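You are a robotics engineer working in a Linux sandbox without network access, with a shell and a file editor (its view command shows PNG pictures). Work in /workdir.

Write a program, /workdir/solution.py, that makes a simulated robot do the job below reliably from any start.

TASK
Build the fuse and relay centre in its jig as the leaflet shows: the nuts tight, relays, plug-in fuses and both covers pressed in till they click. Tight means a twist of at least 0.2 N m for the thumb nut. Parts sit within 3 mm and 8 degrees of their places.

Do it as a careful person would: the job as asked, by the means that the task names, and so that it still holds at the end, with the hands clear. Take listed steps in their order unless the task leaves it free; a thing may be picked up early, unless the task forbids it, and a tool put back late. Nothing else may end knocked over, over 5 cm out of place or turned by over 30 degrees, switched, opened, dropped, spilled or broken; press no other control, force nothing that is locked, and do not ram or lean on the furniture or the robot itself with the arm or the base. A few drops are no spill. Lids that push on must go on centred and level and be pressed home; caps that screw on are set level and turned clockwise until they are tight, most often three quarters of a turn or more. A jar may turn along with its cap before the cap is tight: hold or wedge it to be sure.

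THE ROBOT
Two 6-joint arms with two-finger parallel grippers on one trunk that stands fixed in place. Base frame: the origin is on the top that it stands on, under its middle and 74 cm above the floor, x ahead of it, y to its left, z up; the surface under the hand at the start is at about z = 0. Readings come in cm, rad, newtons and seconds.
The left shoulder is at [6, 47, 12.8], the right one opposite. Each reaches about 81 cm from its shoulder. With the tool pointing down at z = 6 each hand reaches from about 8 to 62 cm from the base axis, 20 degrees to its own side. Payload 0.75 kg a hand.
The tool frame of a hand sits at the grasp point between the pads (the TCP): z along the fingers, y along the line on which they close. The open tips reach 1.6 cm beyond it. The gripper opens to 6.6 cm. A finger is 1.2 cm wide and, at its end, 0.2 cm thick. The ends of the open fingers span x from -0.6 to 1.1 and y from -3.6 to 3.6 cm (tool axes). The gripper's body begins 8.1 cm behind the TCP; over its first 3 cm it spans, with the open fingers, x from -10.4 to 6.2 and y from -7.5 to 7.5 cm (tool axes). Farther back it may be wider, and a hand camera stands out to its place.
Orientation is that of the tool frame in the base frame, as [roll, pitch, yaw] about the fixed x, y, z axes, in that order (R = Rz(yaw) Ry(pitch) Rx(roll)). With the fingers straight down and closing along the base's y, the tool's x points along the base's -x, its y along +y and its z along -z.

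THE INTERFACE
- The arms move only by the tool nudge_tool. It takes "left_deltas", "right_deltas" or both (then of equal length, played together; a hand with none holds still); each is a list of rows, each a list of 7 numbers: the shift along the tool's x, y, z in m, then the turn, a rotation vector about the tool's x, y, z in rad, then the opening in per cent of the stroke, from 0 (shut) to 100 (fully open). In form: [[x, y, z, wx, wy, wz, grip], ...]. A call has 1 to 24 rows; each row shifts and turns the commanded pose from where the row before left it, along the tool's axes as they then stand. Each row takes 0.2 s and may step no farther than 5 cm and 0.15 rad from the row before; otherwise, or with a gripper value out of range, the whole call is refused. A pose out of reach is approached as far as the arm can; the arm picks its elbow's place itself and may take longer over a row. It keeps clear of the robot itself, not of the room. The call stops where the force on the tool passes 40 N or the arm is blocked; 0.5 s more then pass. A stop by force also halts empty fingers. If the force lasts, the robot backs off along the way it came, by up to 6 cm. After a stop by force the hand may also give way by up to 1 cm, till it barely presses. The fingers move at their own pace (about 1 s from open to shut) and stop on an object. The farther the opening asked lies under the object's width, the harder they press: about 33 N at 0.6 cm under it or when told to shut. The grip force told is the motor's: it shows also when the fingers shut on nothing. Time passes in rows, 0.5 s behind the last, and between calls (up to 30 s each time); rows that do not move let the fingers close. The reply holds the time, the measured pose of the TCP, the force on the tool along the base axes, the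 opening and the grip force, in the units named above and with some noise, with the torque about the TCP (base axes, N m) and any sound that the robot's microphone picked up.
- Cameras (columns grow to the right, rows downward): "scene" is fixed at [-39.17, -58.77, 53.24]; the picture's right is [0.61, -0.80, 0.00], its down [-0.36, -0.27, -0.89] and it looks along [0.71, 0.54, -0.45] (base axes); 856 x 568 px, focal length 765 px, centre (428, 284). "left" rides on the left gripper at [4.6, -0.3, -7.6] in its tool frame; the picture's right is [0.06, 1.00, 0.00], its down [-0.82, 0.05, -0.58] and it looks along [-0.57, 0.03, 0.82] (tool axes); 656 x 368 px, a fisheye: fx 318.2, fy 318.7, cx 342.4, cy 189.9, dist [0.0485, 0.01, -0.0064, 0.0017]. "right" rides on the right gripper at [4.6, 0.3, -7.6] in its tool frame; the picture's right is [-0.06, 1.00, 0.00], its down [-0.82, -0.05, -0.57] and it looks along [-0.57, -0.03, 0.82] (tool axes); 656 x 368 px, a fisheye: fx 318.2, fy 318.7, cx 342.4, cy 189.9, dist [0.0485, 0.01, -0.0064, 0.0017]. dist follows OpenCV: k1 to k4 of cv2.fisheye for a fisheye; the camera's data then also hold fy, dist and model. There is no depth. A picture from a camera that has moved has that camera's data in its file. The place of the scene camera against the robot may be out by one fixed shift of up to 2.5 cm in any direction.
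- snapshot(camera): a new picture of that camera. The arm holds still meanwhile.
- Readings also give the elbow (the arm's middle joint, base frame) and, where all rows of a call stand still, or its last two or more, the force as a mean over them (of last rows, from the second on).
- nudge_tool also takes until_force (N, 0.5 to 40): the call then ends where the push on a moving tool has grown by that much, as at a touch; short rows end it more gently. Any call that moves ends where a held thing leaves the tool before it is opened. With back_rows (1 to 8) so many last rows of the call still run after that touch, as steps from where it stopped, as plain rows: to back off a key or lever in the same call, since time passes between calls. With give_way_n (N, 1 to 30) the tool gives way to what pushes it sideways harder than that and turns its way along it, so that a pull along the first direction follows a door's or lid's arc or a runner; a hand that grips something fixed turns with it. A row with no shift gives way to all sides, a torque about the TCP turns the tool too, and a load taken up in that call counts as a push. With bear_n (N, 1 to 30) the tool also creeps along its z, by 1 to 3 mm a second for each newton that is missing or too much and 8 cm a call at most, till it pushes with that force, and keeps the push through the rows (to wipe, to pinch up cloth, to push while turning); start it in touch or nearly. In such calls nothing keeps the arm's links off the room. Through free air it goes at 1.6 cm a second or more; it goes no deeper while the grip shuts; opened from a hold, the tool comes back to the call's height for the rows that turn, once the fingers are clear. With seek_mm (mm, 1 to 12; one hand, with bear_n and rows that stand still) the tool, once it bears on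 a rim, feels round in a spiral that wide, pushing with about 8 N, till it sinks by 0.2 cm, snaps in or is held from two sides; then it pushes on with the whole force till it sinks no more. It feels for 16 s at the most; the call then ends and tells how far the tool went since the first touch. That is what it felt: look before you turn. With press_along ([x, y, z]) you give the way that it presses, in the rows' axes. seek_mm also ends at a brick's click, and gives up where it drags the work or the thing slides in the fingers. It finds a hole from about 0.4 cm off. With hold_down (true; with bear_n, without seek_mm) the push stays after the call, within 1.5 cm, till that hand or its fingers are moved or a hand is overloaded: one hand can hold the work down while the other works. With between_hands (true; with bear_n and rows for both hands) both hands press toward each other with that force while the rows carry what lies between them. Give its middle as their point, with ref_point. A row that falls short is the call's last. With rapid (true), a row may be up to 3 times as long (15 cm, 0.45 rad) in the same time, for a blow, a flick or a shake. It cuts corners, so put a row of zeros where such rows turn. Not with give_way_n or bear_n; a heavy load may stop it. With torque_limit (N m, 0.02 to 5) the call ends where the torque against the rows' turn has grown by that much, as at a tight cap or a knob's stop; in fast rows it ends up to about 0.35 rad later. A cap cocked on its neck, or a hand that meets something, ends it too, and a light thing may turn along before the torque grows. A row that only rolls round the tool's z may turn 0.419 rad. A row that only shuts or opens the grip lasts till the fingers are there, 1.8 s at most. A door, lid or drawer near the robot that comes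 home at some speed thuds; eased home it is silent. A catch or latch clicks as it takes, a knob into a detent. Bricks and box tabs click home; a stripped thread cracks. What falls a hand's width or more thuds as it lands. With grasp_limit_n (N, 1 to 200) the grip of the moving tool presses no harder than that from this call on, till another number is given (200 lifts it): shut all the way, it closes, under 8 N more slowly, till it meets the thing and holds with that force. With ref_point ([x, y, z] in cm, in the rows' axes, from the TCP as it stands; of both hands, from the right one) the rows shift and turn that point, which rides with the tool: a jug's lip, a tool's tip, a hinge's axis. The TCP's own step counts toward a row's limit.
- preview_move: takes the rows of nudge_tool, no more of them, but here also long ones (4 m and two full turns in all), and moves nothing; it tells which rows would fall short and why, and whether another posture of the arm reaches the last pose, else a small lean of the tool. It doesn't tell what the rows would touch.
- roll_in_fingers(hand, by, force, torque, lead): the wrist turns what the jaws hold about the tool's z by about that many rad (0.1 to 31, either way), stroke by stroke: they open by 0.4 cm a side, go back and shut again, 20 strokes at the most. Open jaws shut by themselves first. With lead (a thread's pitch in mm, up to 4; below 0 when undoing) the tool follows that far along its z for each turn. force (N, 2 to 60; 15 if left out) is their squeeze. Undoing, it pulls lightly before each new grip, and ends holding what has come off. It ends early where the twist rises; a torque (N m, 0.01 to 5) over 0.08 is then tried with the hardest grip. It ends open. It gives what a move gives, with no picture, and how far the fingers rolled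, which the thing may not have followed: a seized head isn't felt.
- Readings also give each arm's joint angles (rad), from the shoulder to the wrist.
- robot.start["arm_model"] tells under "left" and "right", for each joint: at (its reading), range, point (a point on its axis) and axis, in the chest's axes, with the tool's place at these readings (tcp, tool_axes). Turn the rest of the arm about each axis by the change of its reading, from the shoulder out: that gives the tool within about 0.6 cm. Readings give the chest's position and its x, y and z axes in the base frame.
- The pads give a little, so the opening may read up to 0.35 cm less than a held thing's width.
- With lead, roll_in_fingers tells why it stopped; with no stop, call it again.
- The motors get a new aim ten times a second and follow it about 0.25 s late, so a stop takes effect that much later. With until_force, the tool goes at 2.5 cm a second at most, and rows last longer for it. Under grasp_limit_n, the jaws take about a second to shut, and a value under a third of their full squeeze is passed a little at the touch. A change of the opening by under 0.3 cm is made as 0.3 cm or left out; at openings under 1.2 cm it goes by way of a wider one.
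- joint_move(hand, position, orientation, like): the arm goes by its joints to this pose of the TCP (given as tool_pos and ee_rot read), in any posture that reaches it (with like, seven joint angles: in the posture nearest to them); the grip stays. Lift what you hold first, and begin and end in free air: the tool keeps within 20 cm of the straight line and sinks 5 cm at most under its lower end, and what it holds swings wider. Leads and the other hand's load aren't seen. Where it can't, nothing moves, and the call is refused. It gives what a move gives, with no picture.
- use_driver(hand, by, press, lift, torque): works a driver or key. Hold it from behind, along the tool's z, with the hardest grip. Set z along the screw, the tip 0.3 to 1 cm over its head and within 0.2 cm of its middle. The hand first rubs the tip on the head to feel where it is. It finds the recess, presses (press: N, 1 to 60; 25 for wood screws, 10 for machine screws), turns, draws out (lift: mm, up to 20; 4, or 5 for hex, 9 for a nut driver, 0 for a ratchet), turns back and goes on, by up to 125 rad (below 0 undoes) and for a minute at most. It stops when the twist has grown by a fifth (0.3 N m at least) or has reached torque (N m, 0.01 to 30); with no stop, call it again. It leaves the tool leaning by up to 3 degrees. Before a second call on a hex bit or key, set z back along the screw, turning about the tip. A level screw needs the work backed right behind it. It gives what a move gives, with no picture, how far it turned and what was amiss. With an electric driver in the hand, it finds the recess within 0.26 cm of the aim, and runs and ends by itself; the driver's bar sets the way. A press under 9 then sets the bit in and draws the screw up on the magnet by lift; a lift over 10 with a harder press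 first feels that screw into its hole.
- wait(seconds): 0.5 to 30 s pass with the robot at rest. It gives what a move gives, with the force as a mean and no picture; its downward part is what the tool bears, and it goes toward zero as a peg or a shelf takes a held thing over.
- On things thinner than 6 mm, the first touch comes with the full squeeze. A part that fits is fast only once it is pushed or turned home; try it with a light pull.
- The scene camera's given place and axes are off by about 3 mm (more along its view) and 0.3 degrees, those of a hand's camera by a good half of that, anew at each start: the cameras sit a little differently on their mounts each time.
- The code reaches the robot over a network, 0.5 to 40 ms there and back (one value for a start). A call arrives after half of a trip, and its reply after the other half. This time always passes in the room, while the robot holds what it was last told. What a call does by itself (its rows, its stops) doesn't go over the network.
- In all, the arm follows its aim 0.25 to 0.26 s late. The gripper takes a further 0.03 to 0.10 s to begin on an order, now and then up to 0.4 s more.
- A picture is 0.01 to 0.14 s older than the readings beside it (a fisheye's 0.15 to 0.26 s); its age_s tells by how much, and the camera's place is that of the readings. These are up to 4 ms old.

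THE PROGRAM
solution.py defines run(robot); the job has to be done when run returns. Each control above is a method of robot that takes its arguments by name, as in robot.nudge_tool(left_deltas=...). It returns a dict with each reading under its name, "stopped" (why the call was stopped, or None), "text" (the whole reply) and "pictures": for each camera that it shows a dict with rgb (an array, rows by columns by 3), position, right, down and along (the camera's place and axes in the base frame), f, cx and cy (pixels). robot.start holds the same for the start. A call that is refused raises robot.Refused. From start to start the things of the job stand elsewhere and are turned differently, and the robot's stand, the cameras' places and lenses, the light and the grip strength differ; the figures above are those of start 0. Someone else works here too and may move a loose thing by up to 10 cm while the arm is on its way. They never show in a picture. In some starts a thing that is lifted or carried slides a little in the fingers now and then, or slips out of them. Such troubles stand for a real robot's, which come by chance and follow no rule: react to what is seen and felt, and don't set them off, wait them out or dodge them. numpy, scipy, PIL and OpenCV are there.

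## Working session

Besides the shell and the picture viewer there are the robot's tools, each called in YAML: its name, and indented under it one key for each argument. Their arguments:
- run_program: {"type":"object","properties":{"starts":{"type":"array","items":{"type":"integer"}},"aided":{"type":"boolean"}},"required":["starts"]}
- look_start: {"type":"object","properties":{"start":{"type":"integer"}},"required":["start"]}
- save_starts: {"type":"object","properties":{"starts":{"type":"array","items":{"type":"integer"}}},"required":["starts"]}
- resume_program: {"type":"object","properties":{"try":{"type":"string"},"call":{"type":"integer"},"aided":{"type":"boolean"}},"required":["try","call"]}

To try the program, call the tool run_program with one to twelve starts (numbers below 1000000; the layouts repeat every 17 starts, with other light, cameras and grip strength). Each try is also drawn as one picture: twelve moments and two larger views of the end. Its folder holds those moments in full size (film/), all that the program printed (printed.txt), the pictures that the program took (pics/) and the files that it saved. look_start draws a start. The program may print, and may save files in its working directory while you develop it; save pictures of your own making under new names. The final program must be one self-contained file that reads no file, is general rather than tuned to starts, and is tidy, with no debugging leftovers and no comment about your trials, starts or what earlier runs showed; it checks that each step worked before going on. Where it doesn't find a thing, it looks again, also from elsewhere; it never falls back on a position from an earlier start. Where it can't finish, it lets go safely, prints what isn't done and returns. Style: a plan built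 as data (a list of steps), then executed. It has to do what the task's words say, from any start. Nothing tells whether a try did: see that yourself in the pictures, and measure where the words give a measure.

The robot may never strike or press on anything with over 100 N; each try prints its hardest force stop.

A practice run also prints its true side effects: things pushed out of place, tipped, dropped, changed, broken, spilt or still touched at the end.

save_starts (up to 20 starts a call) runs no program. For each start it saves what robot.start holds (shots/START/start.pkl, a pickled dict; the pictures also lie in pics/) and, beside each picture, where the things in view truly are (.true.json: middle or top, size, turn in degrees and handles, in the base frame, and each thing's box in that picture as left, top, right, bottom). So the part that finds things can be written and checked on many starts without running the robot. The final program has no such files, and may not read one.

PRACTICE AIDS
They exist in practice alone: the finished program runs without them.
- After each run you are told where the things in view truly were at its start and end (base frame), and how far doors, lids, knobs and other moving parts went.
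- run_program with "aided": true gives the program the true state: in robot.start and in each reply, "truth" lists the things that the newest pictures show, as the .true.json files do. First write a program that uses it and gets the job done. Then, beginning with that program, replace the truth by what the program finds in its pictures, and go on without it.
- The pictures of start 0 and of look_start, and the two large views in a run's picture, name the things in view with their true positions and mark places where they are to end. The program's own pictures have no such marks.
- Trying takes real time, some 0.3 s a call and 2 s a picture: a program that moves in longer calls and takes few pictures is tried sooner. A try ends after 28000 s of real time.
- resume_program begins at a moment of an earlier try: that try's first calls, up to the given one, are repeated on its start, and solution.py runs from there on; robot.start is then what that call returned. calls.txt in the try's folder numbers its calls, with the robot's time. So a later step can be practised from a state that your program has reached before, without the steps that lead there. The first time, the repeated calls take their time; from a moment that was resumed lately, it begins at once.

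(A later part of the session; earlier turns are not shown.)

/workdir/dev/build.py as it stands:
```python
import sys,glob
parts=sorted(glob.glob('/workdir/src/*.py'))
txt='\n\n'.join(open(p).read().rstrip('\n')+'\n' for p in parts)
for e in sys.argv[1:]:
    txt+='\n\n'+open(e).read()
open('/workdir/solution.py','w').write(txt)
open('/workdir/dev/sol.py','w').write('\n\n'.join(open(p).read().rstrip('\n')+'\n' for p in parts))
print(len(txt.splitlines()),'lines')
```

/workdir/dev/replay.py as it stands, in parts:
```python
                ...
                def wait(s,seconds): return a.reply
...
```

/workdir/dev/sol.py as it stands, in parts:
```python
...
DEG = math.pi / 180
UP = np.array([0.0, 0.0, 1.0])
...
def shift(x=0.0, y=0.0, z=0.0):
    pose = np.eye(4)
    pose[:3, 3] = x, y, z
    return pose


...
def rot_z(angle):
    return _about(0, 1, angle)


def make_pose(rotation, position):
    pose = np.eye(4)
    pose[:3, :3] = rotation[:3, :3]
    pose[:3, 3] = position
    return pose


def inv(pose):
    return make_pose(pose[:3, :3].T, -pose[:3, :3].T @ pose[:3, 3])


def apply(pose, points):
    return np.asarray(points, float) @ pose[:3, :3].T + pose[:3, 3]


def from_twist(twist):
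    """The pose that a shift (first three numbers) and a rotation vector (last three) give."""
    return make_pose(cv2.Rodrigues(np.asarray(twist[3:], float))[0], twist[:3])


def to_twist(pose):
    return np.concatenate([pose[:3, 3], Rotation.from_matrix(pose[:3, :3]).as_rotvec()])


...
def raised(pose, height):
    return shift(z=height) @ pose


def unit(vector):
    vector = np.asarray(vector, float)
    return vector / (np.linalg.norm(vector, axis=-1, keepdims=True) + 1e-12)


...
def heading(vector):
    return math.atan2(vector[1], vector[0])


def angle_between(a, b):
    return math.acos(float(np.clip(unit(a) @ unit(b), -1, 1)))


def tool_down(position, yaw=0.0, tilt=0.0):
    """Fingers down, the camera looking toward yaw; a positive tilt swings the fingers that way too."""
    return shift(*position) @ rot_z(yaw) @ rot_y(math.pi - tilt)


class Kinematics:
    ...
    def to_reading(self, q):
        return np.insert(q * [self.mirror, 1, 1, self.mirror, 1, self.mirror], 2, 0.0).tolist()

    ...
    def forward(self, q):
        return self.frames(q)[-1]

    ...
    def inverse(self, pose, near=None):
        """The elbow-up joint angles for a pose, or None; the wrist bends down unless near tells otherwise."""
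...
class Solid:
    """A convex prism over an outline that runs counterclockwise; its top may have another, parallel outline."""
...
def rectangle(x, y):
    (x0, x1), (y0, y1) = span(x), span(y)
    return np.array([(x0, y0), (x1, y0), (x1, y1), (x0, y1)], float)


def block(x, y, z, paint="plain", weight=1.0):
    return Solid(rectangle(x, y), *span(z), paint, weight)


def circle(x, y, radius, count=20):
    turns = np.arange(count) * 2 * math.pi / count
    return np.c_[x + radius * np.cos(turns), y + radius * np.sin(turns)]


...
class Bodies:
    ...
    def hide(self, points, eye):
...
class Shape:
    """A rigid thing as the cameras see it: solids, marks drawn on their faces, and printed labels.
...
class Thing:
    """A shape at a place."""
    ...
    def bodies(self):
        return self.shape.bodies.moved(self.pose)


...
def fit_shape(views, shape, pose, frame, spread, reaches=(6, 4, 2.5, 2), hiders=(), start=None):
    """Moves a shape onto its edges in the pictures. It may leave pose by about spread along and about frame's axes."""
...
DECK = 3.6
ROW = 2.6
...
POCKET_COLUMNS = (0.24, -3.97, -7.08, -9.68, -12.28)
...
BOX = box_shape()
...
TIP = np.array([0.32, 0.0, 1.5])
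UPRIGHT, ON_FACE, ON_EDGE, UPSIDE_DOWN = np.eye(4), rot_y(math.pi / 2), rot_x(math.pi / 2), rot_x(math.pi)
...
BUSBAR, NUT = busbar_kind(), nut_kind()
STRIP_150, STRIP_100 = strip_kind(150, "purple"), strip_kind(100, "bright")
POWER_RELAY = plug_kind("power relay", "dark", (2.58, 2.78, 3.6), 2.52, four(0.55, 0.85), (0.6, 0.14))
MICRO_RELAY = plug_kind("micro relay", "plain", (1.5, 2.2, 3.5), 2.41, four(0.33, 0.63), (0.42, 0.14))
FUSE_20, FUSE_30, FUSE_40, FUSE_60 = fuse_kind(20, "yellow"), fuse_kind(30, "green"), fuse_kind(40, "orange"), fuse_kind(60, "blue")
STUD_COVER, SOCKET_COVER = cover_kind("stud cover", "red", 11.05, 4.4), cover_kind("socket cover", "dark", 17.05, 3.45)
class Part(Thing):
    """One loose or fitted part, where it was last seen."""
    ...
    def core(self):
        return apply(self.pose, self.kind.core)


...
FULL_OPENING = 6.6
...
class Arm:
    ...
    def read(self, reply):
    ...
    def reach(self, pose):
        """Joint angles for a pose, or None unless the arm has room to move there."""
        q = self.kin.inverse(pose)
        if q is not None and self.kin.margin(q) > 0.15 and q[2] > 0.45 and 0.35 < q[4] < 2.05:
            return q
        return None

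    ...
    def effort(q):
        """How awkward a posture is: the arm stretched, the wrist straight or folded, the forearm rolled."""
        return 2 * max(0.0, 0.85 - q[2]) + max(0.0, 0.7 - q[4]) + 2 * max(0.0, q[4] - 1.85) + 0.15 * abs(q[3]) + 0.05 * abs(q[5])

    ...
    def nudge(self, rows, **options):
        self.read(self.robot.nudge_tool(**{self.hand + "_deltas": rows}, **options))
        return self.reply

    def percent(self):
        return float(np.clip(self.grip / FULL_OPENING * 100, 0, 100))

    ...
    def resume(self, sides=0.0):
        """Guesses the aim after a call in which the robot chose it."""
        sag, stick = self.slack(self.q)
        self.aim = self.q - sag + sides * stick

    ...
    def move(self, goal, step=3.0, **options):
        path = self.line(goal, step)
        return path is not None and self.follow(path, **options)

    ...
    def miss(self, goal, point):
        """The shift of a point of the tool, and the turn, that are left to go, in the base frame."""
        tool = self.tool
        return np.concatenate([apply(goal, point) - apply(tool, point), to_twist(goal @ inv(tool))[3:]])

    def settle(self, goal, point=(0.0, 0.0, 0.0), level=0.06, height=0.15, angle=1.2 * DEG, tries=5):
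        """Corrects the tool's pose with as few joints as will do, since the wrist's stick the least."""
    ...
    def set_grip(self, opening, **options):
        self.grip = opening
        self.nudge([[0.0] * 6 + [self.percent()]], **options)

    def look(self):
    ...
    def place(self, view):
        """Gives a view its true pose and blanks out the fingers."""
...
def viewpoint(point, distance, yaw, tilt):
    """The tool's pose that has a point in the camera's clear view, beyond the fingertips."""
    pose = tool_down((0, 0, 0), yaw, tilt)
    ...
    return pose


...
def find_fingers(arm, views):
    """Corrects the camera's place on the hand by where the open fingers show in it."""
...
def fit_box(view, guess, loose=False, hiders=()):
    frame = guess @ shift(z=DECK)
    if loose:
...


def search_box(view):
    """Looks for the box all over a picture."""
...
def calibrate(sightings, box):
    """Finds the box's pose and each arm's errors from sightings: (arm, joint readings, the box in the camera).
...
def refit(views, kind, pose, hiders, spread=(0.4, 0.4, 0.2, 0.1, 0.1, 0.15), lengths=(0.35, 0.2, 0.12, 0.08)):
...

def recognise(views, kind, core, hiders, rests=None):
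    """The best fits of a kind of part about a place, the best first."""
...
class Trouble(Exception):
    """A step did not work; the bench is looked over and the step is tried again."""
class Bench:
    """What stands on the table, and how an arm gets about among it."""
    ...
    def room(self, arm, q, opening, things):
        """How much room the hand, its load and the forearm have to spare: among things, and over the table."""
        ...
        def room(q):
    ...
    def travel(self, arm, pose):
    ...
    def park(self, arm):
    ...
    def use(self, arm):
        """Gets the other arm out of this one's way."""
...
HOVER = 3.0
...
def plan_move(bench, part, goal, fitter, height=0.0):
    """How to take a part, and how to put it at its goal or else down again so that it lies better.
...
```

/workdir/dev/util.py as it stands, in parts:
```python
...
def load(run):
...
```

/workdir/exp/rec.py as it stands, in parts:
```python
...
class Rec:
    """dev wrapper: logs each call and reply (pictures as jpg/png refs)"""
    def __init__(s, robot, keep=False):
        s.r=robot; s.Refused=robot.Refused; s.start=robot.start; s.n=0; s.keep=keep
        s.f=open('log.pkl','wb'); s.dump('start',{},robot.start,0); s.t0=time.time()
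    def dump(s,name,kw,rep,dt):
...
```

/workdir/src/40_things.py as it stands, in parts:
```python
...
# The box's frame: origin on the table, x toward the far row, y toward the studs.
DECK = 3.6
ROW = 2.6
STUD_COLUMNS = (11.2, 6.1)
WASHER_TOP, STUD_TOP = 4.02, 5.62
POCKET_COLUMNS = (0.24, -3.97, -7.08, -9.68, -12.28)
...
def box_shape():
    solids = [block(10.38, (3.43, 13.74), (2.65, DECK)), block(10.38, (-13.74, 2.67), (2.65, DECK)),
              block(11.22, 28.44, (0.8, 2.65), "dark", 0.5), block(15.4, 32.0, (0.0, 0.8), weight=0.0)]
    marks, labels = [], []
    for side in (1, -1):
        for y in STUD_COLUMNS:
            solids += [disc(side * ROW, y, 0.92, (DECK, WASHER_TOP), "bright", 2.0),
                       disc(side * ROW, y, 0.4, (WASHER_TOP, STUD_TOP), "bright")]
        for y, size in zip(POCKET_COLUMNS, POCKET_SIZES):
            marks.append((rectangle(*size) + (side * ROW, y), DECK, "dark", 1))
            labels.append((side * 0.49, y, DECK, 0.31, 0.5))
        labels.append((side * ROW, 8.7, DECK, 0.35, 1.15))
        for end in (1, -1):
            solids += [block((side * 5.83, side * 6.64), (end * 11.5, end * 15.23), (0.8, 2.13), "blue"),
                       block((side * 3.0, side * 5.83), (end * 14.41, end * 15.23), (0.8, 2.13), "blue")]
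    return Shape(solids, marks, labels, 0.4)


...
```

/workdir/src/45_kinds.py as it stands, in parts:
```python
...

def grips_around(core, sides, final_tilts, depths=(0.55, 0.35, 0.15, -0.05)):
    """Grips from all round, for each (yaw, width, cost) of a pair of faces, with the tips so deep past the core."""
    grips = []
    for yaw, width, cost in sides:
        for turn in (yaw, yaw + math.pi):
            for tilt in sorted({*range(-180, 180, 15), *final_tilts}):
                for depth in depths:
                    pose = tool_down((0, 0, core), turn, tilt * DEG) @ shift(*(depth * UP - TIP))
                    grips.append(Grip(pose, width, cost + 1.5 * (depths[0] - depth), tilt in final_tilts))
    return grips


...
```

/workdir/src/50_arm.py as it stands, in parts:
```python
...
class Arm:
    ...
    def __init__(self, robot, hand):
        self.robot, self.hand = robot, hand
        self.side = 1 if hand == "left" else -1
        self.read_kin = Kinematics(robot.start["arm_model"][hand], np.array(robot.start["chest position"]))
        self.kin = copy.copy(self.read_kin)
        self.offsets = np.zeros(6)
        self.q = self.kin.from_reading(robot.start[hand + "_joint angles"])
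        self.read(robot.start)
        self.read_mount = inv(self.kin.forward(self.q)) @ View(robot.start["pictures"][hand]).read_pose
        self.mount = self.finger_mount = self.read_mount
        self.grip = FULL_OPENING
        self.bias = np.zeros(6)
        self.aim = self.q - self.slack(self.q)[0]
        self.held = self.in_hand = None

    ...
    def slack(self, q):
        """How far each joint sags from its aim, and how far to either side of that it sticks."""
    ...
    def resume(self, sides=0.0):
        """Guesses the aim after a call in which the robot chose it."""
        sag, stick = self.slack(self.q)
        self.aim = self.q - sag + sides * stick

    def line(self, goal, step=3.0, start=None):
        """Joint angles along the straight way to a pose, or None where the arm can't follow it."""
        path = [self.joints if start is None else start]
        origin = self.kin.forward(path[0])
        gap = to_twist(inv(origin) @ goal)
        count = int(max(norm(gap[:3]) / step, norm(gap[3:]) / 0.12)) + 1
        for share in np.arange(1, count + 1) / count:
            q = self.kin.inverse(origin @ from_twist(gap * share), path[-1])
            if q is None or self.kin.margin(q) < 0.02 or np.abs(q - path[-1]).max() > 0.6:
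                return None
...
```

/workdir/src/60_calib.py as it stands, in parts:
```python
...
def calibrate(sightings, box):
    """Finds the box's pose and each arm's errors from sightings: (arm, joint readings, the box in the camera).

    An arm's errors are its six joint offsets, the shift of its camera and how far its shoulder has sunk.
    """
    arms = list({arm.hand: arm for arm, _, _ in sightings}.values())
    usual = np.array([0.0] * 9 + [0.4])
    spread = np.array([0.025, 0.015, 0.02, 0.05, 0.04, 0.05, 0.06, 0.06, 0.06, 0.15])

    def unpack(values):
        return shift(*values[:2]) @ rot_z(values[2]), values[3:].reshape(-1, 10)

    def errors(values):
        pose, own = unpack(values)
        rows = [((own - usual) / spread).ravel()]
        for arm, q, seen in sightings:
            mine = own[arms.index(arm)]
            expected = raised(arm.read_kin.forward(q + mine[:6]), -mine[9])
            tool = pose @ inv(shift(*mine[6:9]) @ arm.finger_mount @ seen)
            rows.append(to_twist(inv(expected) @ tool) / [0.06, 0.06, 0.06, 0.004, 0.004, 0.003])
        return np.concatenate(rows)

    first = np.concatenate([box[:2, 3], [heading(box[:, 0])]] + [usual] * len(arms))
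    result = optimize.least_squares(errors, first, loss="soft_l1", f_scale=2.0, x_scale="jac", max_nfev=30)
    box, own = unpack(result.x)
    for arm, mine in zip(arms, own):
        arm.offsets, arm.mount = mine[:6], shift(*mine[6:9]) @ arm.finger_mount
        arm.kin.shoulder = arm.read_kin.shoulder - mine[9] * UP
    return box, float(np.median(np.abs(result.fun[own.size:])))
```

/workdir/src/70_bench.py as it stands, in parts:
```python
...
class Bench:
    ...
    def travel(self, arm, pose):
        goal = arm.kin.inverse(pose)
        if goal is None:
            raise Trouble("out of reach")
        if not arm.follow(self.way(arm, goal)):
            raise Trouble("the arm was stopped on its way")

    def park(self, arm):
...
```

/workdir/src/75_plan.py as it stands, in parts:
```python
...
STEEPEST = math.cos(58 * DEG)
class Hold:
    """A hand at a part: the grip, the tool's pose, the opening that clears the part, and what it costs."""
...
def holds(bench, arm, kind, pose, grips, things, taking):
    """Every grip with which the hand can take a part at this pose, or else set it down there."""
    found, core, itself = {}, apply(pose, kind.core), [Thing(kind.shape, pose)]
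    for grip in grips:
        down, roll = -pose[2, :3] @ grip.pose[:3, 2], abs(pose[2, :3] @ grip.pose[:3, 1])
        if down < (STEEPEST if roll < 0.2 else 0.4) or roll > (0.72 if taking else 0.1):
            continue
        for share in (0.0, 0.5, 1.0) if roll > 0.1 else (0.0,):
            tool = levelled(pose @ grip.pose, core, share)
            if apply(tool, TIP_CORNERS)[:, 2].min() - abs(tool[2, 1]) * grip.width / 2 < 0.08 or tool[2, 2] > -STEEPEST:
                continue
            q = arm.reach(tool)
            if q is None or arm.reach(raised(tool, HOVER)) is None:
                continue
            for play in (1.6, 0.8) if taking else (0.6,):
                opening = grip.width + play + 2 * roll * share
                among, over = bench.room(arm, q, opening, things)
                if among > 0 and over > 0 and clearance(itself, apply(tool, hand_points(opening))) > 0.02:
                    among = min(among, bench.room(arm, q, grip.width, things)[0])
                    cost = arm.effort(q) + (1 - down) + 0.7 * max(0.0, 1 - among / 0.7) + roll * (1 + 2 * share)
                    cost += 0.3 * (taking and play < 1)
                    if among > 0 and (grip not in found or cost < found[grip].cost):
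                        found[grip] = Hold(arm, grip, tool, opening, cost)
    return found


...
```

```bash
cd /workdir; cat > src/72_startup.py <<'E'
# ---------------------------------------------------------------- getting ready

# Places to look from, for the left arm: the point, its distance, and the tool's yaw and tilt in degrees.
BOX_VIEWS = [((31, 2, 3), 33, 20, -5), ((31, 6, 3), 22, 60, -22), ((31, 10, 3), 21, 0, -22), ((31, 6, 3), 21, -10, 15),
             ((31, 6, 3), 21, -80, 10), ((31, 6, 3), 21, -150, -40), ((31, 6, 3), 22, 130, -40)]


def unfold(bench):
    """Draws both hands back from the leaflet and parks them."""
    for arm in bench.arms.values():
        pose = make_pose(arm.tool, (26.0, arm.tool[1, 3] + 3 * arm.side, 26.0))
        q = arm.kin.inverse(pose)
        arm.read(bench.robot.joint_move(hand=arm.hand, position=pose[:3, 3].tolist(), like=arm.kin.to_reading(q),
                                        orientation=Rotation.from_matrix(pose[:3, :3]).as_euler("xyz").tolist()))
        arm.aim = q
        bench.park(arm)


def look_round(bench, arm, places):
    views = []
    for (x, y, z), distance, yaw, tilt in places:
        point = np.array([x, y * arm.side, z])
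        pose = viewpoint(point, distance, heading(point - arm.kin.shoulder) + arm.side * yaw * DEG, tilt * DEG)
        if arm.reach(pose) is not None:
            bench.travel(bench.use(arm), pose)
            views.append(arm.look())
    return views


def calibrate_arms(bench):
    """Looks at the box from all round with each hand; gives the pictures."""
    sightings, views, box = [], {}, None
    for arm in bench.arms.values():
        views[arm] = look_round(bench, arm, BOX_VIEWS)
        find_fingers(arm, views[arm])
        for view in views[arm]:
            arm.place(view)
            fit = search_box(view)
            if fit.score > 0.55 and fit.seen > 150:
                sightings.append((arm, view.q, inv(view.pose) @ fit.pose))
                box = fit.pose
        if sum(sighting[0] is arm for sighting in sightings) < 3:
            raise Trouble("the box was not found")
    box, _ = calibrate(sightings, box)
    bench.box = Thing(BOX, box)
    for arm in views:
        for view in views[arm]:
            arm.place(view)
    return views
E
cat > src/80_skills.py <<'E'
# ---------------------------------------------------------------- taking and putting

def view_places(bench, arm, point, distance, *but):
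    """Poses from which the camera sees a point: (pose, direction toward the camera, cost)."""
    things, hiders, places = bench.things(), bench.hiders(point, *but), []
    around = point + np.c_[circle(0, 0, 1.2, 8), np.full(8, 0.3)]
    for tilt in (-21, -5, 10, 25):
        for yaw in range(-120, 121, 30):
            pose = viewpoint(point, distance, heading(point - arm.kin.shoulder) + yaw * DEG, tilt * DEG)
            q = arm.reach(pose)
            if q is not None and min(bench.room(arm, q, FULL_OPENING, things)) > 1.0:
                eye = (pose @ arm.mount)[:3, 3]
                hidden = np.any([bodies.hide(around, eye) for bodies in hiders] + [np.zeros(8, bool)], axis=0).mean()
                places.append((pose, unit(eye - point), arm.effort(q) + 3 * hidden + 0.1 * abs(yaw * DEG)))
    return places


def look_closely(bench, arm, point, distance, earlier, *but):
    """A picture of a point from straight above, or else from a side that the earlier ones did not show."""
    places = view_places(bench, arm, point, distance, *but) or view_places(bench, arm, point, distance + 6, *but)
    if not places:
        raise Trouble("it cannot be seen from anywhere")

    def cost(place):
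        apart = [angle_between(place[1], view.pose[:3, 3] - point) for view in earlier]
        return place[2] + (3 * max(0.0, 0.85 - min(apart)) if apart else 2 * angle_between(place[1], UP))

    arm.grip = FULL_OPENING
    bench.travel(bench.use(arm), min(places, key=cost)[0])
    return arm.look()


def squeezed(in_hand, grip, core):
    """A part's pose in the hand once the pads have squared and centred it."""
    axis, middle = in_hand[:3, :3] @ grip.pose[:3, 1], apply(in_hand, core)
    turn = unit(np.cross(axis, (0, 1, 0))) * angle_between(axis, (0, 1, 0))
    return from_twist([middle[0], 0.0, middle[2], *turn]) @ shift(*-middle) @ in_hand


def pick(bench, part, take, views):
    arm, kind = bench.use(take.arm), part.kind
    arm.grip = min(FULL_OPENING, take.opening + 2.0)
    bench.travel(arm, raised(take.tool, HOVER))
    view, hiders = arm.look(), bench.hiders(part.core, part)
    seen = refit([view], kind, part.pose, hiders, (0.2, 0.2, 0.1, 0.03, 0.03, 0.05))
    print("   last look %.2f (was %.2f) seen %.0f" % (seen.score, part.score, seen.seen), (seen.pose - part.pose)[:3, 3].round(2))
    if seen.score < 0.5 * part.score:
        raise Trouble("it is no longer where it was")
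    tool = seen.pose @ inv(part.pose) @ take.tool
    part.pose = seen.pose
    arm.set_grip(take.opening)
    arm.move(raised(tool, 0.9))
    arm.settle(raised(tool, 0.9), TIP, level=0.12, height=0.2, angle=2 * DEG, tries=3)
    arm.move(tool, 1.0, free=False)
    print("   at grip", arm.miss(tool, TIP).round(2), arm.force)
    arm.set_grip(max(0.0, take.grip.width - 1.0))
    print("   shut", arm.opening, take.grip.width, arm.miss(tool, TIP).round(2))
    if not -0.45 < arm.opening - take.grip.width < 0.3:
        arm.set_grip(take.opening)
        arm.move(raised(tool, HOVER))
        raise Trouble("the fingers missed it")
    arm.held, arm.in_hand = part, squeezed(inv(arm.tool) @ part.pose, take.grip, kind.core)
    arm.move(raised(tool, HOVER), 1.5)


def see_in_hand(arm, view):
    """Finds where the held part lies between the fingers."""
    kind = arm.held.kind
    frame = view.tool @ shift(*apply(arm.in_hand, kind.core))
    fit = fit_shape([view], kind.shape, view.tool @ arm.in_hand, frame, (0.2, 0.05, 0.15, 0.01, 0.04, 0.01), (10, 6, 4, 3))
    print("   in hand %.2f seen %.0f" % (fit.score, fit.seen), to_twist(inv(frame) @ fit.pose @ inv(view.tool @ arm.in_hand) @ frame).round(3))
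    if fit.score > 0.3:
        arm.in_hand = inv(view.tool) @ fit.pose
    return fit


def let_go(arm, opening):
    part, arm.held = arm.held, None
    part.pose = arm.tool @ arm.in_hand
    arm.set_grip(opening)


def set_down(bench, put):
    arm = put.arm
    tool = put.tool @ inv(put.grip.pose) @ inv(arm.in_hand)
    bench.travel(arm, raised(tool, HOVER))
    arm.move(raised(tool, 0.8))
    arm.settle(raised(tool, 0.8), TIP, level=0.5, height=0.2, angle=2 * DEG, tries=2)
    arm.move(tool, 0.8, free=False)
    print("   put down", arm.miss(tool, TIP).round(2), arm.force)
    let_go(arm, put.opening + 0.6)
    arm.move(raised(tool, HOVER))


def aim_at_box(bench, arm, local):
    """From a picture with the part in the hand: the tool's pose that brings the part to a pose in the box's frame."""
    view = arm.look()
    see_in_hand(arm, view)
    hiders = [Thing(arm.held.shape, view.tool @ arm.in_hand).bodies] + [part.bodies for part in bench.parts if part.fitted]
    fit = fit_box(view, bench.box.pose, hiders=hiders)
    print("   box %.2f seen %.0f" % (fit.score, fit.seen), (fit.pose @ local - bench.box.pose @ local)[:3, 3].round(2), to_twist(fit.pose @ inv(bench.box.pose))[3:].round(3))
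    return (fit.pose if fit.score > 0.4 else bench.box.pose) @ local @ inv(arm.in_hand)
E
cat > exp/dev.py <<'E'
import re
KINDS={k.name:k for k in [v for v in list(globals().values()) if isinstance(v,Kind)]}
SHAPES={n:v for n,v in list(globals().items()) if isinstance(v,Shape)}
np.set_printoptions(precision=3,suppress=True,linewidth=200)
def ckpt(b,tag='',**extra):
    r=b.robot
    st={'start':r.start0,'box':b.box.pose if b.box else None,'fix':[([n for n,s in SHAPES.items() if s is t.shape][0],t.pose) for t in b.fixtures],
        'parts':[(p.kind.name,p.pose,p.score,p.fitted) for p in b.parts],
        'arms':{h:(a.offsets,a.mount,a.finger_mount,a.kin.shoulder,a.aim,a.bias,a.grip,b.parts.index(a.held) if a.held else None,a.in_hand) for h,a in b.arms.items()},'extra':extra}
    os.makedirs('ck',exist_ok=True); pickle.dump(st,open(f'ck/{r.n}.pkl','wb')); print('CKPT',r.n,tag)
def restore(robot,path):
    st=pickle.load(open(path,'rb')); now=robot.start; robot.start=robot.start0=st['start']; robot.n=int(os.path.basename(path)[:-4])
    b=Bench(robot); b.box=Thing(BOX,st['box']); b.fixtures=[Thing(SHAPES[n],p) for n,p in st['fix']]
    for n,pose,sc,f in st['parts']:
        b.parts.append(Part(KINDS[n],pose,sc)); b.parts[-1].fitted=f
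    rep=robot.wait(seconds=0.5)
    for h,a in b.arms.items():
        a.offsets,a.mount,a.finger_mount,a.kin.shoulder,a.aim,a.bias,a.grip,i,a.in_hand=st['arms'][h]; a.held=None if i is None else b.parts[i]; a.read(rep)
    return b,st['extra']
def sound(rep):
    return ' | '.join(l for l in rep['text'].splitlines() if not re.match(r'(left_|right_|chest|time|left joints|right joints)',l))
def say(arm,tag,goal=None,point=(0,0,0)):
    print('   ',tag,arm.robot.n,'miss',arm.miss(goal,point).round(3) if goal is not None else arm.tool[:3,3],'F',arm.force,'w',arm.opening,sound(arm.reply))
E
python3 - <<'E'
p='/workdir/exp/rec.py'; s=open(p).read()
s=s.replace("s.start=robot.start; s.n=0;","s.start=s.start0=robot.start; s.n=0;")
open(p,'w').write(s)
E
cat > exp/skill1.py <<'E'
def inspect(b,arm,part):
    views=[]
    for _ in range(2): views.append(look_closely(b,arm,part.core,15+2*part.shape.radius-5,views,part))
    fits=recognise(views,part.kind,part.core,b.hiders(part.core,part))
    part.pose,part.score=fits[0].pose,fits[0].score
    print('  inspect',part.kind.name,[round(f.score,2) for f in fits],part.core.round(2),'z axis',part.pose[:3,2].round(2))
    return views
def fetch(b,part,local,arm):
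    for _ in range(3):
        views=inspect(b,arm,part)
        take,put,final=plan_move(b,part,b.box.pose@local,arm)
        print('  plan',final,take.arm.hand,'tilts %.0f %.0f'%(math.acos(-take.tool[2,2])/DEG,math.acos(-put.tool[2,2])/DEG),take.grip.cost,take.opening)
        pick(b,part,take,views)
        if final: return put
        set_down(b,put)
def run(robot):
    robot=Rec(robot,True); b=Bench(robot); unfold(b); calibrate_arms(b); print('box',b.box.pose[:2,3],heading(b.box.pose[:,0])/DEG)
    b.fixtures+=[Thing(TRAY,shift(31.6,-26.7)),Thing(PEGS,shift(31,34.5)),Thing(LEAF,shift(49.3,3))]
    for k,xyz in [(BUSBAR,(37.4,42.6,2)),(STRIP_150,(18.1,18.9,.7)),(STRIP_100,(43,19.3,.7)),(POWER_RELAY,(40.2,-13.2,1.5)),(POWER_RELAY,(17.6,-14.7,1.3)),(MICRO_RELAY,(20.9,-5.7,.8)),(MICRO_RELAY,(9.3,-3.5,.8)),(FUSE_20,(44,-12,.5)),(FUSE_20,(42.6,6.3,.5)),(FUSE_30,(40.8,0,.5)),(FUSE_30,(15.9,-5.3,.5)),(FUSE_40,(4.8,-21.7,.5)),(FUSE_60,(35.1,-18.1,.5)),(NUT,(41.4,31.9,1.9)),(NUT,(33.9,48.7,1.1)),(NUT,(9.7,25.7,1.1)),(NUT,(36.6,21.8,1.1))]:
        b.parts.append(Part(k,shift(*xyz)@(ON_FACE if 'A fuse' in k.name or 'relay' in k.name else np.eye(4))))
    b.parts+=[Part(STUD_COVER,shift(58,43,2.2)@rot_z(2.0)),Part(SOCKET_COVER,shift(57,-32,1.7)@rot_z(1.7))]
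    ckpt(b,'calibrated')
    arm=b.use(b.arms['right'])
    # touch the table and the deck with shut fingers
    for P,z in ((np.array([14,-27,0]),0),(apply(b.box.pose,[0,-1.9,0]),DECK)):
        arm.grip=0; T=tool_down(P+[0,0,z+1.44],0.6); b.travel(arm,raised(T,2)); arm.move(raised(T,.8)); arm.settle(raised(T,.8))
        for h in (.5,.3,.1,-.1,-.3,-.6,-1.0):
            arm.move(raised(T,h),free=False); say(arm,'touch %.1f'%h,T)
        arm.move(raised(T,3),free=False)
    part=b.parts[11]; local=shift(ROW,POCKET_COLUMNS[3],DECK+0.45)@rot_z(90*DEG)
    put=fetch(b,part,local,arm)
    local=inv(b.box.pose)@put.tool@inv(put.grip.pose)
    b.travel(arm,raised(put.tool,2.2)); ckpt(b,'hover',local=local)
    T=aim_at_box(b,arm,local); pt=apply(arm.in_hand,(0,0,-0.45))
    for h in (1.5,0.3):
        arm.move(raised(T,h),free=True); say(arm,'down',T,pt); arm.settle(raised(T,h),pt); say(arm,'settled',T,pt)
    T2=aim_at_box(b,arm,local); print((T2-T)[:3,3]); T=T2; ckpt(b,'entry',local=local)
    for h in (0,-.3,-.6,-.9,-1.2):
        arm.move(raised(T,h),free=False); say(arm,'in %.1f'%h,T,pt)
    aim_at_box(b,arm,local)
    down=(arm.tool[:3,:3].T@-UP).tolist()
    for f in (8,15,22,30):
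        arm.nudge([[0.]*6+[arm.percent()]]*8,bear_n=f,press_along=down); say(arm,'bear %d'%f,T,pt)
    aim_at_box(b,arm,local)
    arm.resume(); let_go(arm,put.opening); say(arm,'open',T,pt); arm.move(raised(T,4)); arm.look()
E
cat > exp/fix.py <<'E'
TRAY=Shape([block(21.7,16.3,(0,2.3))]); PEGS=Shape([block(20.9,18.9,(0,1.4))]); LEAF=Shape([Solid(rectangle((0,20),45),0,28,top_outline=rectangle((9.5,10.5),45))])
E
export OMP_NUM_THREADS=1 OPENBLAS_NUM_THREADS=1; python3 dev/build.py exp/rec.py exp/fix.py exp/dev.py exp/skill1.py; python3 -c "import solution"
```

```text
1510 lines
```

run_program:
  starts: [0]
  aided: true

```text
start 0: the program crashed; ended at 175 s after 133 calls; force stops 2, the hardest at 50 N; side effects: none; picture: runs/009_start0/film.png
truly, at the start (base frame, cm): copper busbar middle [37.4, 42.6, 2.0], turned -53.0 degrees; strip fuse middle [18.1, 18.9, 0.7], turned -57.0 degrees; strip fuse middle [43.0, 19.3, 0.7], turned 100.0 degrees; power relay middle [40.2, -13.2, 1.5], turned 21.0 degrees; power relay middle [17.6, -14.7, 1.3], turned -61.0 degrees; micro relay middle [20.9, -5.7, 0.8], turned -111.0 degrees; micro relay middle [9.3, -3.5, 0.8], turned 91.0 degrees; plug-in fuse middle [44.0, -12.0, 0.5], turned 33.0 degrees; plug-in fuse middle [42.6, 6.3, 0.5], turned 58.0 degrees; plug-in fuse middle [40.8, 0.0, 0.5], turned -20.0 degrees; plug-in fuse middle [15.9, -5.3, 0.5], turned -105.0 degrees; plug-in fuse middle [4.8, -21.7, 0.5], turned -119.0 degrees; plug-in fuse middle [35.1, -18.1, 0.5], turned -27.0 degrees; thumb nut middle [41.4, 31.9, 1.9], turned 162.0 degrees; thumb nut middle [33.9, 48.7, 1.1], turned -123.0 degrees; thumb nut middle [9.7, 25.7, 1.1], turned -129.0 degrees
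truly, at the end (base frame, cm): copper busbar middle [37.4, 42.6, 2.0], turned -53.0 degrees; strip fuse middle [18.1, 18.9, 0.7], turned -57.0 degrees; strip fuse middle [43.0, 19.3, 0.7], turned 100.0 degrees; power relay middle [40.2, -13.2, 1.5], turned 21.0 degrees; power relay middle [17.6, -14.7, 1.3], turned -61.0 degrees; micro relay middle [20.9, -5.7, 0.8], turned -111.0 degrees; micro relay middle [9.3, -3.5, 0.8], turned 91.0 degrees; plug-in fuse middle [44.0, -12.0, 0.5], turned 33.0 degrees; plug-in fuse middle [42.6, 6.3, 0.5], turned 58.0 degrees; plug-in fuse middle [40.8, 0.0, 0.5], turned -20.0 degrees; plug-in fuse middle [15.9, -5.3, 0.5], turned -105.0 degrees; plug-in fuse middle [35.4, -44.1, 0.5], turned 149.0 degrees; plug-in fuse middle [35.1, -18.1, 0.5], turned -27.0 degrees; thumb nut middle [41.4, 31.9, 1.9], turned 162.0 degrees; thumb nut middle [33.9, 48.7, 1.1], turned -123.0 degrees; thumb nut middle [9.7, 25.7, 1.1], turned -129.0 degrees
0.005 -0.001] F [ 5.7 12.1 -0.2] w 0.0 stops so far: 2, the hardest at 50 N
    touch 0.3 68 miss [-0.243 -0.24  -0.595 -0.012  0.009 -0.001] F [ 5.2  8.7 -1.5] w 0.0 stops so far: 2, the hardest at 50 N
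    touch 0.1 69 miss [ 0.109  0.031 -0.126 -0.001 -0.005  0.001] F [-0.1  0.   1.9] w 0.0 stops so far: 2, the hardest at 50 N
    touch -0.1 70 miss [ 0.046 -0.117  0.014 -0.006 -0.    -0.001] F [-3.1 -5.2  5.3] w 0.01 stops so far: 2, the hardest at 50 N
    touch -0.3 71 miss [-0.006 -0.246  0.01  -0.012  0.002 -0.   ] F [ 0.6  5.4 13.7] w 0.01 stops so far: 2, the hardest at 50 N
    touch -0.6 72 miss [ 0.004 -0.246  0.    -0.013  0.003  0.001] F [ 0.   3.5 16.1] w 0.01 stops so far: 2, the hardest at 50 N
    touch -1.0 73 miss [-0.007 -0.256 -0.    -0.015  0.004 -0.   ] F [-0.5  1.4 16.9] w 0.03 stops so far: 2, the hardest at 50 N
  inspect 40 A fuse [0.68, 0.54, 0.34, 0.31, 0.28, 0.27, 0.23] [  5.77 -21.     0.35] z axis [ 0.48  0.88 -0.02]
  plan False right tilts 1 0 0.6000000000000001 4.5
   last look 0.73 (was 0.68) seen 79 [0.03 0.04 0.02]
   at grip [ 0.06 -0.02 -0.02 -0.    0.    0.  ] [0.2 1.8 3.7]
   shut 2.79 2.9 [ 0.07 -0.01  0.01 -0.    0.    0.  ]
   put down [ 0.1  -0.22  0.08 -0.   -0.01 -0.  ] [0.3 1.4 6.7]
  inspect 40 A fuse [0.66, 0.52, 0.33, 0.28, 0.25, 0.25, 0.23] [ 36.6  -44.13   0.32] z axis [ 0.86 -0.5  -0.01]
  plan False right tilts 1 0 0.6000000000000001 4.5
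   last look 0.72 (was 0.66) seen 79 [ 0.01 -0.03  0.01]
   at grip [ 0.14 -0.17  0.12 -0.   -0.    0.  ] [1.4 0.2 3.4]
   shut 2.79 2.9 [ 0.16 -0.17  0.2  -0.   -0.   -0.  ]
   put down [ 0.13 -0.14  0.03 -0.01  0.    0.  ] [2.3 1.3 2.5]
  inspect 40 A fuse [0.67, 0.51, 0.43, 0.27, 0.23, 0.21, 0.21] [ 36.4  -44.16   0.3 ] z axis [ 0.86 -0.5   0.  ]
  plan False right tilts 0 0 0.6000000000000001 4.5
   last look 0.71 (was 0.67) seen 79 [ 0.04 -0.02  0.04]
   at grip [-0.01 -0.03 -0.08 -0.   -0.   -0.  ] [1.1 0.4 3.1]
   shut 2.79 2.9 [ 0.05 -0.06  0.03 -0.   -0.   -0.  ]
   put down [ 0.03 -0.01  0.09 -0.   -0.    0.  ] [1.5 0.  5.4]
Traceback (most recent call last):
  File "solution.py", line 1497, in run
    local=inv(b.box.pose)@put.tool@inv(put.grip.pose)
                          ^^^^^^^^
AttributeError: 'NoneType' object has no attribute 'tool'
```

```bash
cd /workdir; head -40 runs/009_start0/printed.txt | cut -c1-220; sed -n 50,80p runs/009_start0/calls.txt | cut -c1-200
```

```text
box [31.183  3.1  ] 0.22320886772130685
CKPT 49 calibrated
    touch 0.5 52 miss [-0.052  0.041 -0.388  0.007 -0.002  0.005] F [-0.2  0.9  4.4] w 0.0 
    touch 0.3 53 miss [-0.023 -0.06  -0.292 -0.001 -0.002 -0.001] F [ 1.9  3.5 -1. ] w 0.0 
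    touch 0.1 54 miss [-0.096 -0.085 -0.016  0.004  0.001  0.   ] F [0.2 0.  3.7] w 0.0 
    touch -0.1 55 miss [ 0.    -0.026  0.133  0.003 -0.001  0.001] F [ 2.1  5.6 -0.7] w 0.0 
    touch -0.3 56 miss [-0.003 -0.018  0.131 -0.    -0.001  0.001] F [-0.6 -2.1 25.2] w 0.0 
    touch -0.6 57 miss [-0.105  0.101  0.142  0.001 -0.002  0.002] F [-0.2  0.8  0.8] w 0.0 stops so far: 1, the hardest at 48 N | stopped in row 1 (right hand): the force on the tool passed its limit at 48 N (the readin
    touch -1.0 58 miss [-0.087  0.022  0.12  -0.003 -0.001  0.002] F [ 0.  -0.7  5.3] w 0.0 stops so far: 2, the hardest at 50 N | stopped in row 1 (right hand): the force on the tool passed its limit at 50 N (the readin
    touch 0.5 67 miss [-0.124 -0.342 -0.63  -0.015  0.005 -0.001] F [ 5.7 12.1 -0.2] w 0.0 stops so far: 2, the hardest at 50 N
    touch 0.3 68 miss [-0.243 -0.24  -0.595 -0.012  0.009 -0.001] F [ 5.2  8.7 -1.5] w 0.0 stops so far: 2, the hardest at 50 N
    touch 0.1 69 miss [ 0.109  0.031 -0.126 -0.001 -0.005  0.001] F [-0.1  0.   1.9] w 0.0 stops so far: 2, the hardest at 50 N
    touch -0.1 70 miss [ 0.046 -0.117  0.014 -0.006 -0.    -0.001] F [-3.1 -5.2  5.3] w 0.01 stops so far: 2, the hardest at 50 N
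    touch -0.3 71 miss [-0.006 -0.246  0.01  -0.012  0.002 -0.   ] F [ 0.6  5.4 13.7] w 0.01 stops so far: 2, the hardest at 50 N
    touch -0.6 72 miss [ 0.004 -0.246  0.    -0.013  0.003  0.001] F [ 0.   3.5 16.1] w 0.01 stops so far: 2, the hardest at 50 N
    touch -1.0 73 miss [-0.007 -0.256 -0.    -0.015  0.004 -0.   ] F [-0.5  1.4 16.9] w 0.03 stops so far: 2, the hardest at 50 N
  inspect 40 A fuse [0.68, 0.54, 0.34, 0.31, 0.28, 0.27, 0.23] [  5.77 -21.     0.35] z axis [ 0.48  0.88 -0.02]
  plan False right tilts 1 0 0.6000000000000001 4.5
   last look 0.73 (was 0.68) seen 79 [0.03 0.04 0.02]
   at grip [ 0.06 -0.02 -0.02 -0.    0.    0.  ] [0.2 1.8 3.7]
   shut 2.79 2.9 [ 0.07 -0.01  0.01 -0.    0.    0.  ]
   put down [ 0.1  -0.22  0.08 -0.   -0.01 -0.  ] [0.3 1.4 6.7]
  inspect 40 A fuse [0.66, 0.52, 0.33, 0.28, 0.25, 0.25, 0.23] [ 36.6  -44.13   0.32] z axis [ 0.86 -0.5  -0.01]
  plan False right tilts 1 0 0.6000000000000001 4.5
   last look 0.72 (was 0.66) seen 79 [ 0.01 -0.03  0.01]
   at grip [ 0.14 -0.17  0.12 -0.   -0.    0.  ] [1.4 0.2 3.4]
   shut 2.79 2.9 [ 0.16 -0.17  0.2  -0.   -0.   -0.  ]
   put down [ 0.13 -0.14  0.03 -0.01  0.    0.  ] [2.3 1.3 2.5]
  inspect 40 A fuse [0.67, 0.51, 0.43, 0.27, 0.23, 0.21, 0.21] [ 36.4  -44.16   0.3 ] z axis [ 0.86 -0.5   0.  ]
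  plan False right tilts 0 0 0.6000000000000001 4.5
   last look 0.71 (was 0.67) seen 79 [ 0.04 -0.02  0.04]
   at grip [-0.01 -0.03 -0.08 -0.   -0.   -0.  ] [1.1 0.4 3.1]
   shut 2.79 2.9 [ 0.05 -0.06  0.03 -0.   -0.   -0.  ]
   put down [ 0.03 -0.01  0.09 -0.   -0.    0.  ] [1.5 0.  5.4]
Traceback (most recent call last):
  File "solution.py", line 1497, in run
50 89.2 s nudge_tool
51 89.9 s nudge_tool
52 90.6 s nudge_tool
53 91.3 s nudge_tool
54 92.1 s nudge_tool
55 92.8 s nudge_tool
56 93.5 s nudge_tool
57 94.5 s nudge_tool
58 95.6 s nudge_tool
59 96.5 s nudge_tool
60 99.5 s nudge_tool
61 100.2 s nudge_tool
62 100.9 s nudge_tool
63 101.7 s nudge_tool
64 102.4 s nudge_tool
65 103.1 s nudge_tool
66 103.8 s nudge_tool
67 104.6 s nudge_tool
68 105.3 s nudge_tool
69 106.0 s nudge_tool
70 107.0 s nudge_tool
71 107.7 s nudge_tool
72 108.4 s nudge_tool
73 109.1 s nudge_tool
74 110.3 s nudge_tool
75 112.8 s nudge_tool
76 113.8 s wait
77 113.9 s snapshot
78 116.0 s nudge_tool
79 117.1 s wait
80 117.1 s snapshot
```

```bash
cd /workdir; python3 - <<'E'
p='src/40_things.py'; s=open(p).read()
s=s.replace("DECK = 3.6","DECK = 3.7").replace("4.02, 5.62","4.12, 5.72").replace("(2.65, DECK)","(LEDGE, DECK)").replace("(0.8, 2.65)","(0.9, LEDGE)").replace("(0.0, 0.8), weight","(0.0, 0.9), weight").replace("(0.8, 2.13)","(0.9, 2.23)")
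s=s.replace("DECK = 3.7","DECK, LEDGE = 3.7, 2.75")
open(p,'w').write(s)
p='src/60_calib.py'; s=open(p).read()
s=s.replace("[0.0] * 9 + [0.4]","[0.0] * 9 + [0.3]")
open(p,'w').write(s)
p='src/45_kinds.py'; s=open(p).read()
s=s.replace("depths=(0.55, 0.35, 0.15, -0.05)","depths=(0.55, 0.4, 0.25, 0.15, 0.05, -0.05, -0.15)")
open(p,'w').write(s)
p='src/75_plan.py'; s=open(p).read()
s=s.replace('''    for grip in grips:
        down, roll = -pose[2, :3] @ grip.pose[:3, 2], abs(pose[2, :3] @ grip.pose[:3, 1])
        if down < (STEEPEST if roll < 0.2 else 0.4) or roll > (0.72 if taking else 0.1):
            continue
''','''    grips = list(grips)
    _, rolls, ups = (pose[2, :3] @ np.array([grip.pose[:3, :3] for grip in grips])).T
    for index in np.flatnonzero((-ups > 0.4) & (np.abs(rolls) < (0.72 if taking else 0.1))):
        grip, down, roll = grips[index], -ups[index], abs(rolls[index])
''')
s=s.replace('''    found, core, itself = {}, apply(pose, kind.core), [Thing(kind.shape, pose)]
''','''    sunk = apply(pose, kind.shape.corners)[:, 2].min()
    sunk = sunk if sunk < 0.3 else 0.0
    pose = raised(pose, -sunk)
    found, core, itself = {}, apply(pose, kind.core), [Thing(kind.shape, pose)]
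''')
s=s.replace("found[grip] = Hold(arm, grip, tool, opening, cost)","found[grip] = Hold(arm, grip, raised(tool, sunk), opening, cost)")
open(p,'w').write(s)
p='src/50_arm.py'; s=open(p).read()
s=s.replace('''        self.aim = self.q - sag + sides * stick
''','''        self.aim = self.q - sag + sides * stick
        self.aim_known = False

    def aim_anew(self):
        """Gives the arm a known aim again, where it stands in free air."""
        aim = self.q - self.slack(self.q)[0]
        pose = self.read_kin.forward(aim)
        self.read(self.robot.joint_move(hand=self.hand, position=pose[:3, 3].tolist(), like=self.kin.to_reading(aim),
                                        orientation=Rotation.from_matrix(pose[:3, :3]).as_euler("xyz").tolist()))
        self.aim, self.aim_known = aim, True
''')
s=s.replace('''        self.aim = self.q - self.slack(self.q)[0]
        self.held''','''        self.aim, self.aim_known = self.q, False
        self.held''')
open(p,'w').write(s)
p='src/70_bench.py'; s=open(p).read()
s=s.replace('''            raise Trouble("out of reach")
''','''            raise Trouble("out of reach")
        if not arm.aim_known:
            arm.aim_anew()
''')
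open(p,'w').write(s)
p='src/72_startup.py'; s=open(p).read()
a=s.index("        pose = make_pose(arm.tool"); b=s.index("        bench.park(arm)")
s=s[:a]+"        arm.aim_anew()\n        arm.move(make_pose(arm.tool, (26.0, arm.tool[1, 3] + 3 * arm.side, 26.0)))\n"+s[b:]
open(p,'w').write(s)
p='exp/dev.py'; s=open(p).read()
s=s.replace("a.grip,b.parts.index","a.aim_known,a.grip,b.parts.index").replace("a.bias,a.grip,i,","a.bias,a.aim_known,a.grip,i,")
open(p,'w').write(s)
p='exp/skill1.py'; s=open(p).read()
a=s.index("    # touch the table"); b=s.index("    part=b.parts[11]")
s=s[:a]+s[b:]
open(p,'w').write(s)
E
export OMP_NUM_THREADS=1 OPENBLAS_NUM_THREADS=1; python3 dev/build.py exp/rec.py exp/fix.py exp/dev.py exp/skill1.py; python3 -c "import solution"; python3 dev/tplan.py | head -5
```

```text
1515 lines
20 A fuse 0 False right costs 0.84 0.33 1.05 tilts 30 30 [ 46.114 -45.803   2.019] [ 1.1  1.1  0.6 -0.5  1.3  1.2] 0.3s
20 A fuse 70 False right costs 0.74 0.33 0.60 tilts 30 30 [ 46.189 -45.673   1.759] [ 0.9  0.8  1.   0.2  0.8 -0.4] 0.3s
20 A fuse 140 False left costs 0.43 0.31 0.23 tilts 0 0 [14.228 -8.394  1.53 ] [-0.9  0.8  1.1  0.   1.3 -0.2] 0.3s
20 A fuse 210 False right costs 1.12 0.11 0.45 tilts 15 15 [ 46.704 -44.781   1.555] [ 1.   1.   0.7 -0.1  1.3 -2.6] 0.4s
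20 A fuse 290 True right costs 0.64 1.14 0.90 tilts 52 38 [33.65  -5.081  5.099] [ 0.7  0.9  1.   1.   1.1 -1.7] 0.1s
```

run_program:
  starts: [0]
  aided: true

```text
start 0: the program ran to its end; ended at 168 s after 119 calls; force stops 1, the hardest at 41 N; side effects: none; picture: runs/010_start0/film.png
truly, at the start (base frame, cm): copper busbar middle [37.4, 42.6, 2.0], turned -53.0 degrees; strip fuse middle [18.1, 18.9, 0.7], turned -57.0 degrees; strip fuse middle [43.0, 19.3, 0.7], turned 100.0 degrees; power relay middle [40.2, -13.2, 1.5], turned 21.0 degrees; power relay middle [17.6, -14.7, 1.3], turned -61.0 degrees; micro relay middle [20.9, -5.7, 0.8], turned -111.0 degrees; micro relay middle [9.3, -3.5, 0.8], turned 91.0 degrees; plug-in fuse middle [44.0, -12.0, 0.5], turned 33.0 degrees; plug-in fuse middle [42.6, 6.3, 0.5], turned 58.0 degrees; plug-in fuse middle [40.8, 0.0, 0.5], turned -20.0 degrees; plug-in fuse middle [15.9, -5.3, 0.5], turned -105.0 degrees; plug-in fuse middle [4.8, -21.7, 0.5], turned -119.0 degrees; plug-in fuse middle [35.1, -18.1, 0.5], turned -27.0 degrees; thumb nut middle [41.4, 31.9, 1.9], turned 162.0 degrees; thumb nut middle [33.9, 48.7, 1.1], turned -123.0 degrees; thumb nut middle [9.7, 25.7, 1.1], turned -129.0 degrees
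truly, at the end (base frame, cm): copper busbar middle [37.4, 42.6, 2.0], turned -53.0 degrees; strip fuse middle [18.1, 18.9, 0.7], turned -57.0 degrees; strip fuse middle [43.0, 19.3, 0.7], turned 100.0 degrees; power relay middle [40.2, -13.2, 1.5], turned 21.0 degrees; power relay middle [17.6, -14.7, 1.3], turned -61.0 degrees; micro relay middle [20.9, -5.7, 0.8], turned -111.0 degrees; micro relay middle [9.3, -3.5, 0.8], turned 91.0 degrees; plug-in fuse middle [44.0, -12.0, 0.5], turned 33.0 degrees; plug-in fuse middle [42.6, 6.3, 0.5], turned 58.0 degrees; plug-in fuse middle [40.8, 0.0, 0.5], turned -20.0 degrees; plug-in fuse middle [15.9, -5.3, 0.5], turned -105.0 degrees; plug-in fuse middle [33.3, -6.7, 3.9], turned -90.0 degrees; plug-in fuse middle [35.1, -18.1, 0.5], turned -27.0 degrees; thumb nut middle [41.4, 31.9, 1.9], turned 162.0 degrees; thumb nut middle [33.9, 48.7, 1.1], turned -123.0 degrees; thumb nut middle [9.7, 25.7, 1.1], turned -129.0 degrees
0.   -0.    0.  ]
   put down [ 0.11 -0.31 -0.05 -0.01 -0.   -0.  ] [ 0.   0.8 13. ]
  inspect 40 A fuse [0.66, 0.51, 0.31, 0.29, 0.25, 0.23, 0.2] [ 36.62 -44.11   0.4 ] z axis [ 0.86 -0.5  -0.01]
  plan True right tilts 46 45 0.75 4.5
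   last look 0.80 (was 0.66) seen 61 [-0.04  0.    0.03]
   at grip [ 0.07 -0.05 -0.04 -0.   -0.    0.  ] [-0.3 -0.2  2.6]
   shut 2.79 2.9 [ 0.03 -0.08  0.03 -0.    0.    0.  ]
CKPT 88 hover
   in hand 0.78 seen 34 [-0.007  0.002  0.033  0.     0.027 -0.   ]
   box 0.72 seen 233 [ 0.   -0.07 -0.01] [-0.008 -0.001 -0.001]
    down 91 miss [-0.071  0.038 -1.551 -0.004 -0.001  0.   ] F [-4.1 -4.7  1.3] w 2.79 
    settled 94 miss [-0.021  0.034 -1.364  0.007  0.001 -0.003] F [-5.5 -4.3  0.4] w 2.79 
    down 95 miss [-0.262 -0.248 -1.193 -0.015  0.014  0.008] F [ 0.9 -1.  10.3] w 2.79 
    settled 100 miss [-0.212 -0.1   -1.113 -0.026 -0.004 -0.009] F [-1.5 -7.8 19.9] w 2.81 
   in hand 0.78 seen 35 [ 0.032 -0.022  0.023  0.     0.02  -0.002]
   box 0.70 seen 236 [-0.04 -0.05  0.  ] [-0.005 -0.001 -0.001]
[-0.018  0.002  0.033]
CKPT 102 entry
    in 0.0 103 miss [-0.196 -0.517 -1.061 -0.022  0.008  0.   ] F [-7.3 -8.2 25.1] w 2.81 
    in -0.3 104 miss [-0.206 -0.579 -1.034 -0.026  0.017 -0.003] F [-1.4 -2.7 28.3] w 2.81 
    in -0.6 105 miss [-0.205 -0.612 -1.028 -0.031  0.016  0.001] F [-3.7 -4.2 29.3] w 2.81 
    in -0.9 106 miss [-0.211 -0.664 -1.03  -0.033  0.018  0.   ] F [-6.5 -4.9 31.2] w 2.81 
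    in -1.2 107 miss [-0.201 -0.778 -0.984 -0.036  0.025 -0.008] F [-5.9 -5.5 31.9] w 2.81 
   in hand 0.55 seen 35 [ 0.029 -0.029  0.048  0.001 -0.01  -0.004]
   box 0.70 seen 242 [-0.02 -0.03  0.03] [-0.004 -0.001 -0.001]
    bear 8 110 miss [-0.115 -0.372 -0.882  0.002 -0.006  0.004] F [ 0.   4.2 10.3] w 2.82 
    bear 15 111 miss [ 0.096 -0.042  0.454  0.005 -0.012 -0.006] F [-1.5 -5.9 18.6] w 2.79 
    bear 22 112 miss [ 0.051 -0.113  0.502 -0.009 -0.003 -0.006] F [-3.4 -5.6 26.1] w 2.79 
    bear 30 113 miss [ 0.018 -0.206  0.55  -0.02   0.001 -0.008] F [-0.1  1.1  1.3] w 2.79 stops so far: 1, the hardest at 41 N | stopped in row 7 (right hand): the force on the tool passed its limit at 41 N (the readings are from after the stop); the commanded pose is now the measured one
   in hand 0.77 seen 42 [-0.004 -0.004 -0.197 -0.001 -0.081  0.002]
   box 0.71 seen 229 [0.05 0.   0.03] [-0.005 -0.007 -0.004]
    open 116 miss [ 0.027 -0.223  0.532 -0.019  0.    -0.004] F [-1.3 -0.7 -0.5] w 3.49 stops so far: 1, the hardest at 41 N
```

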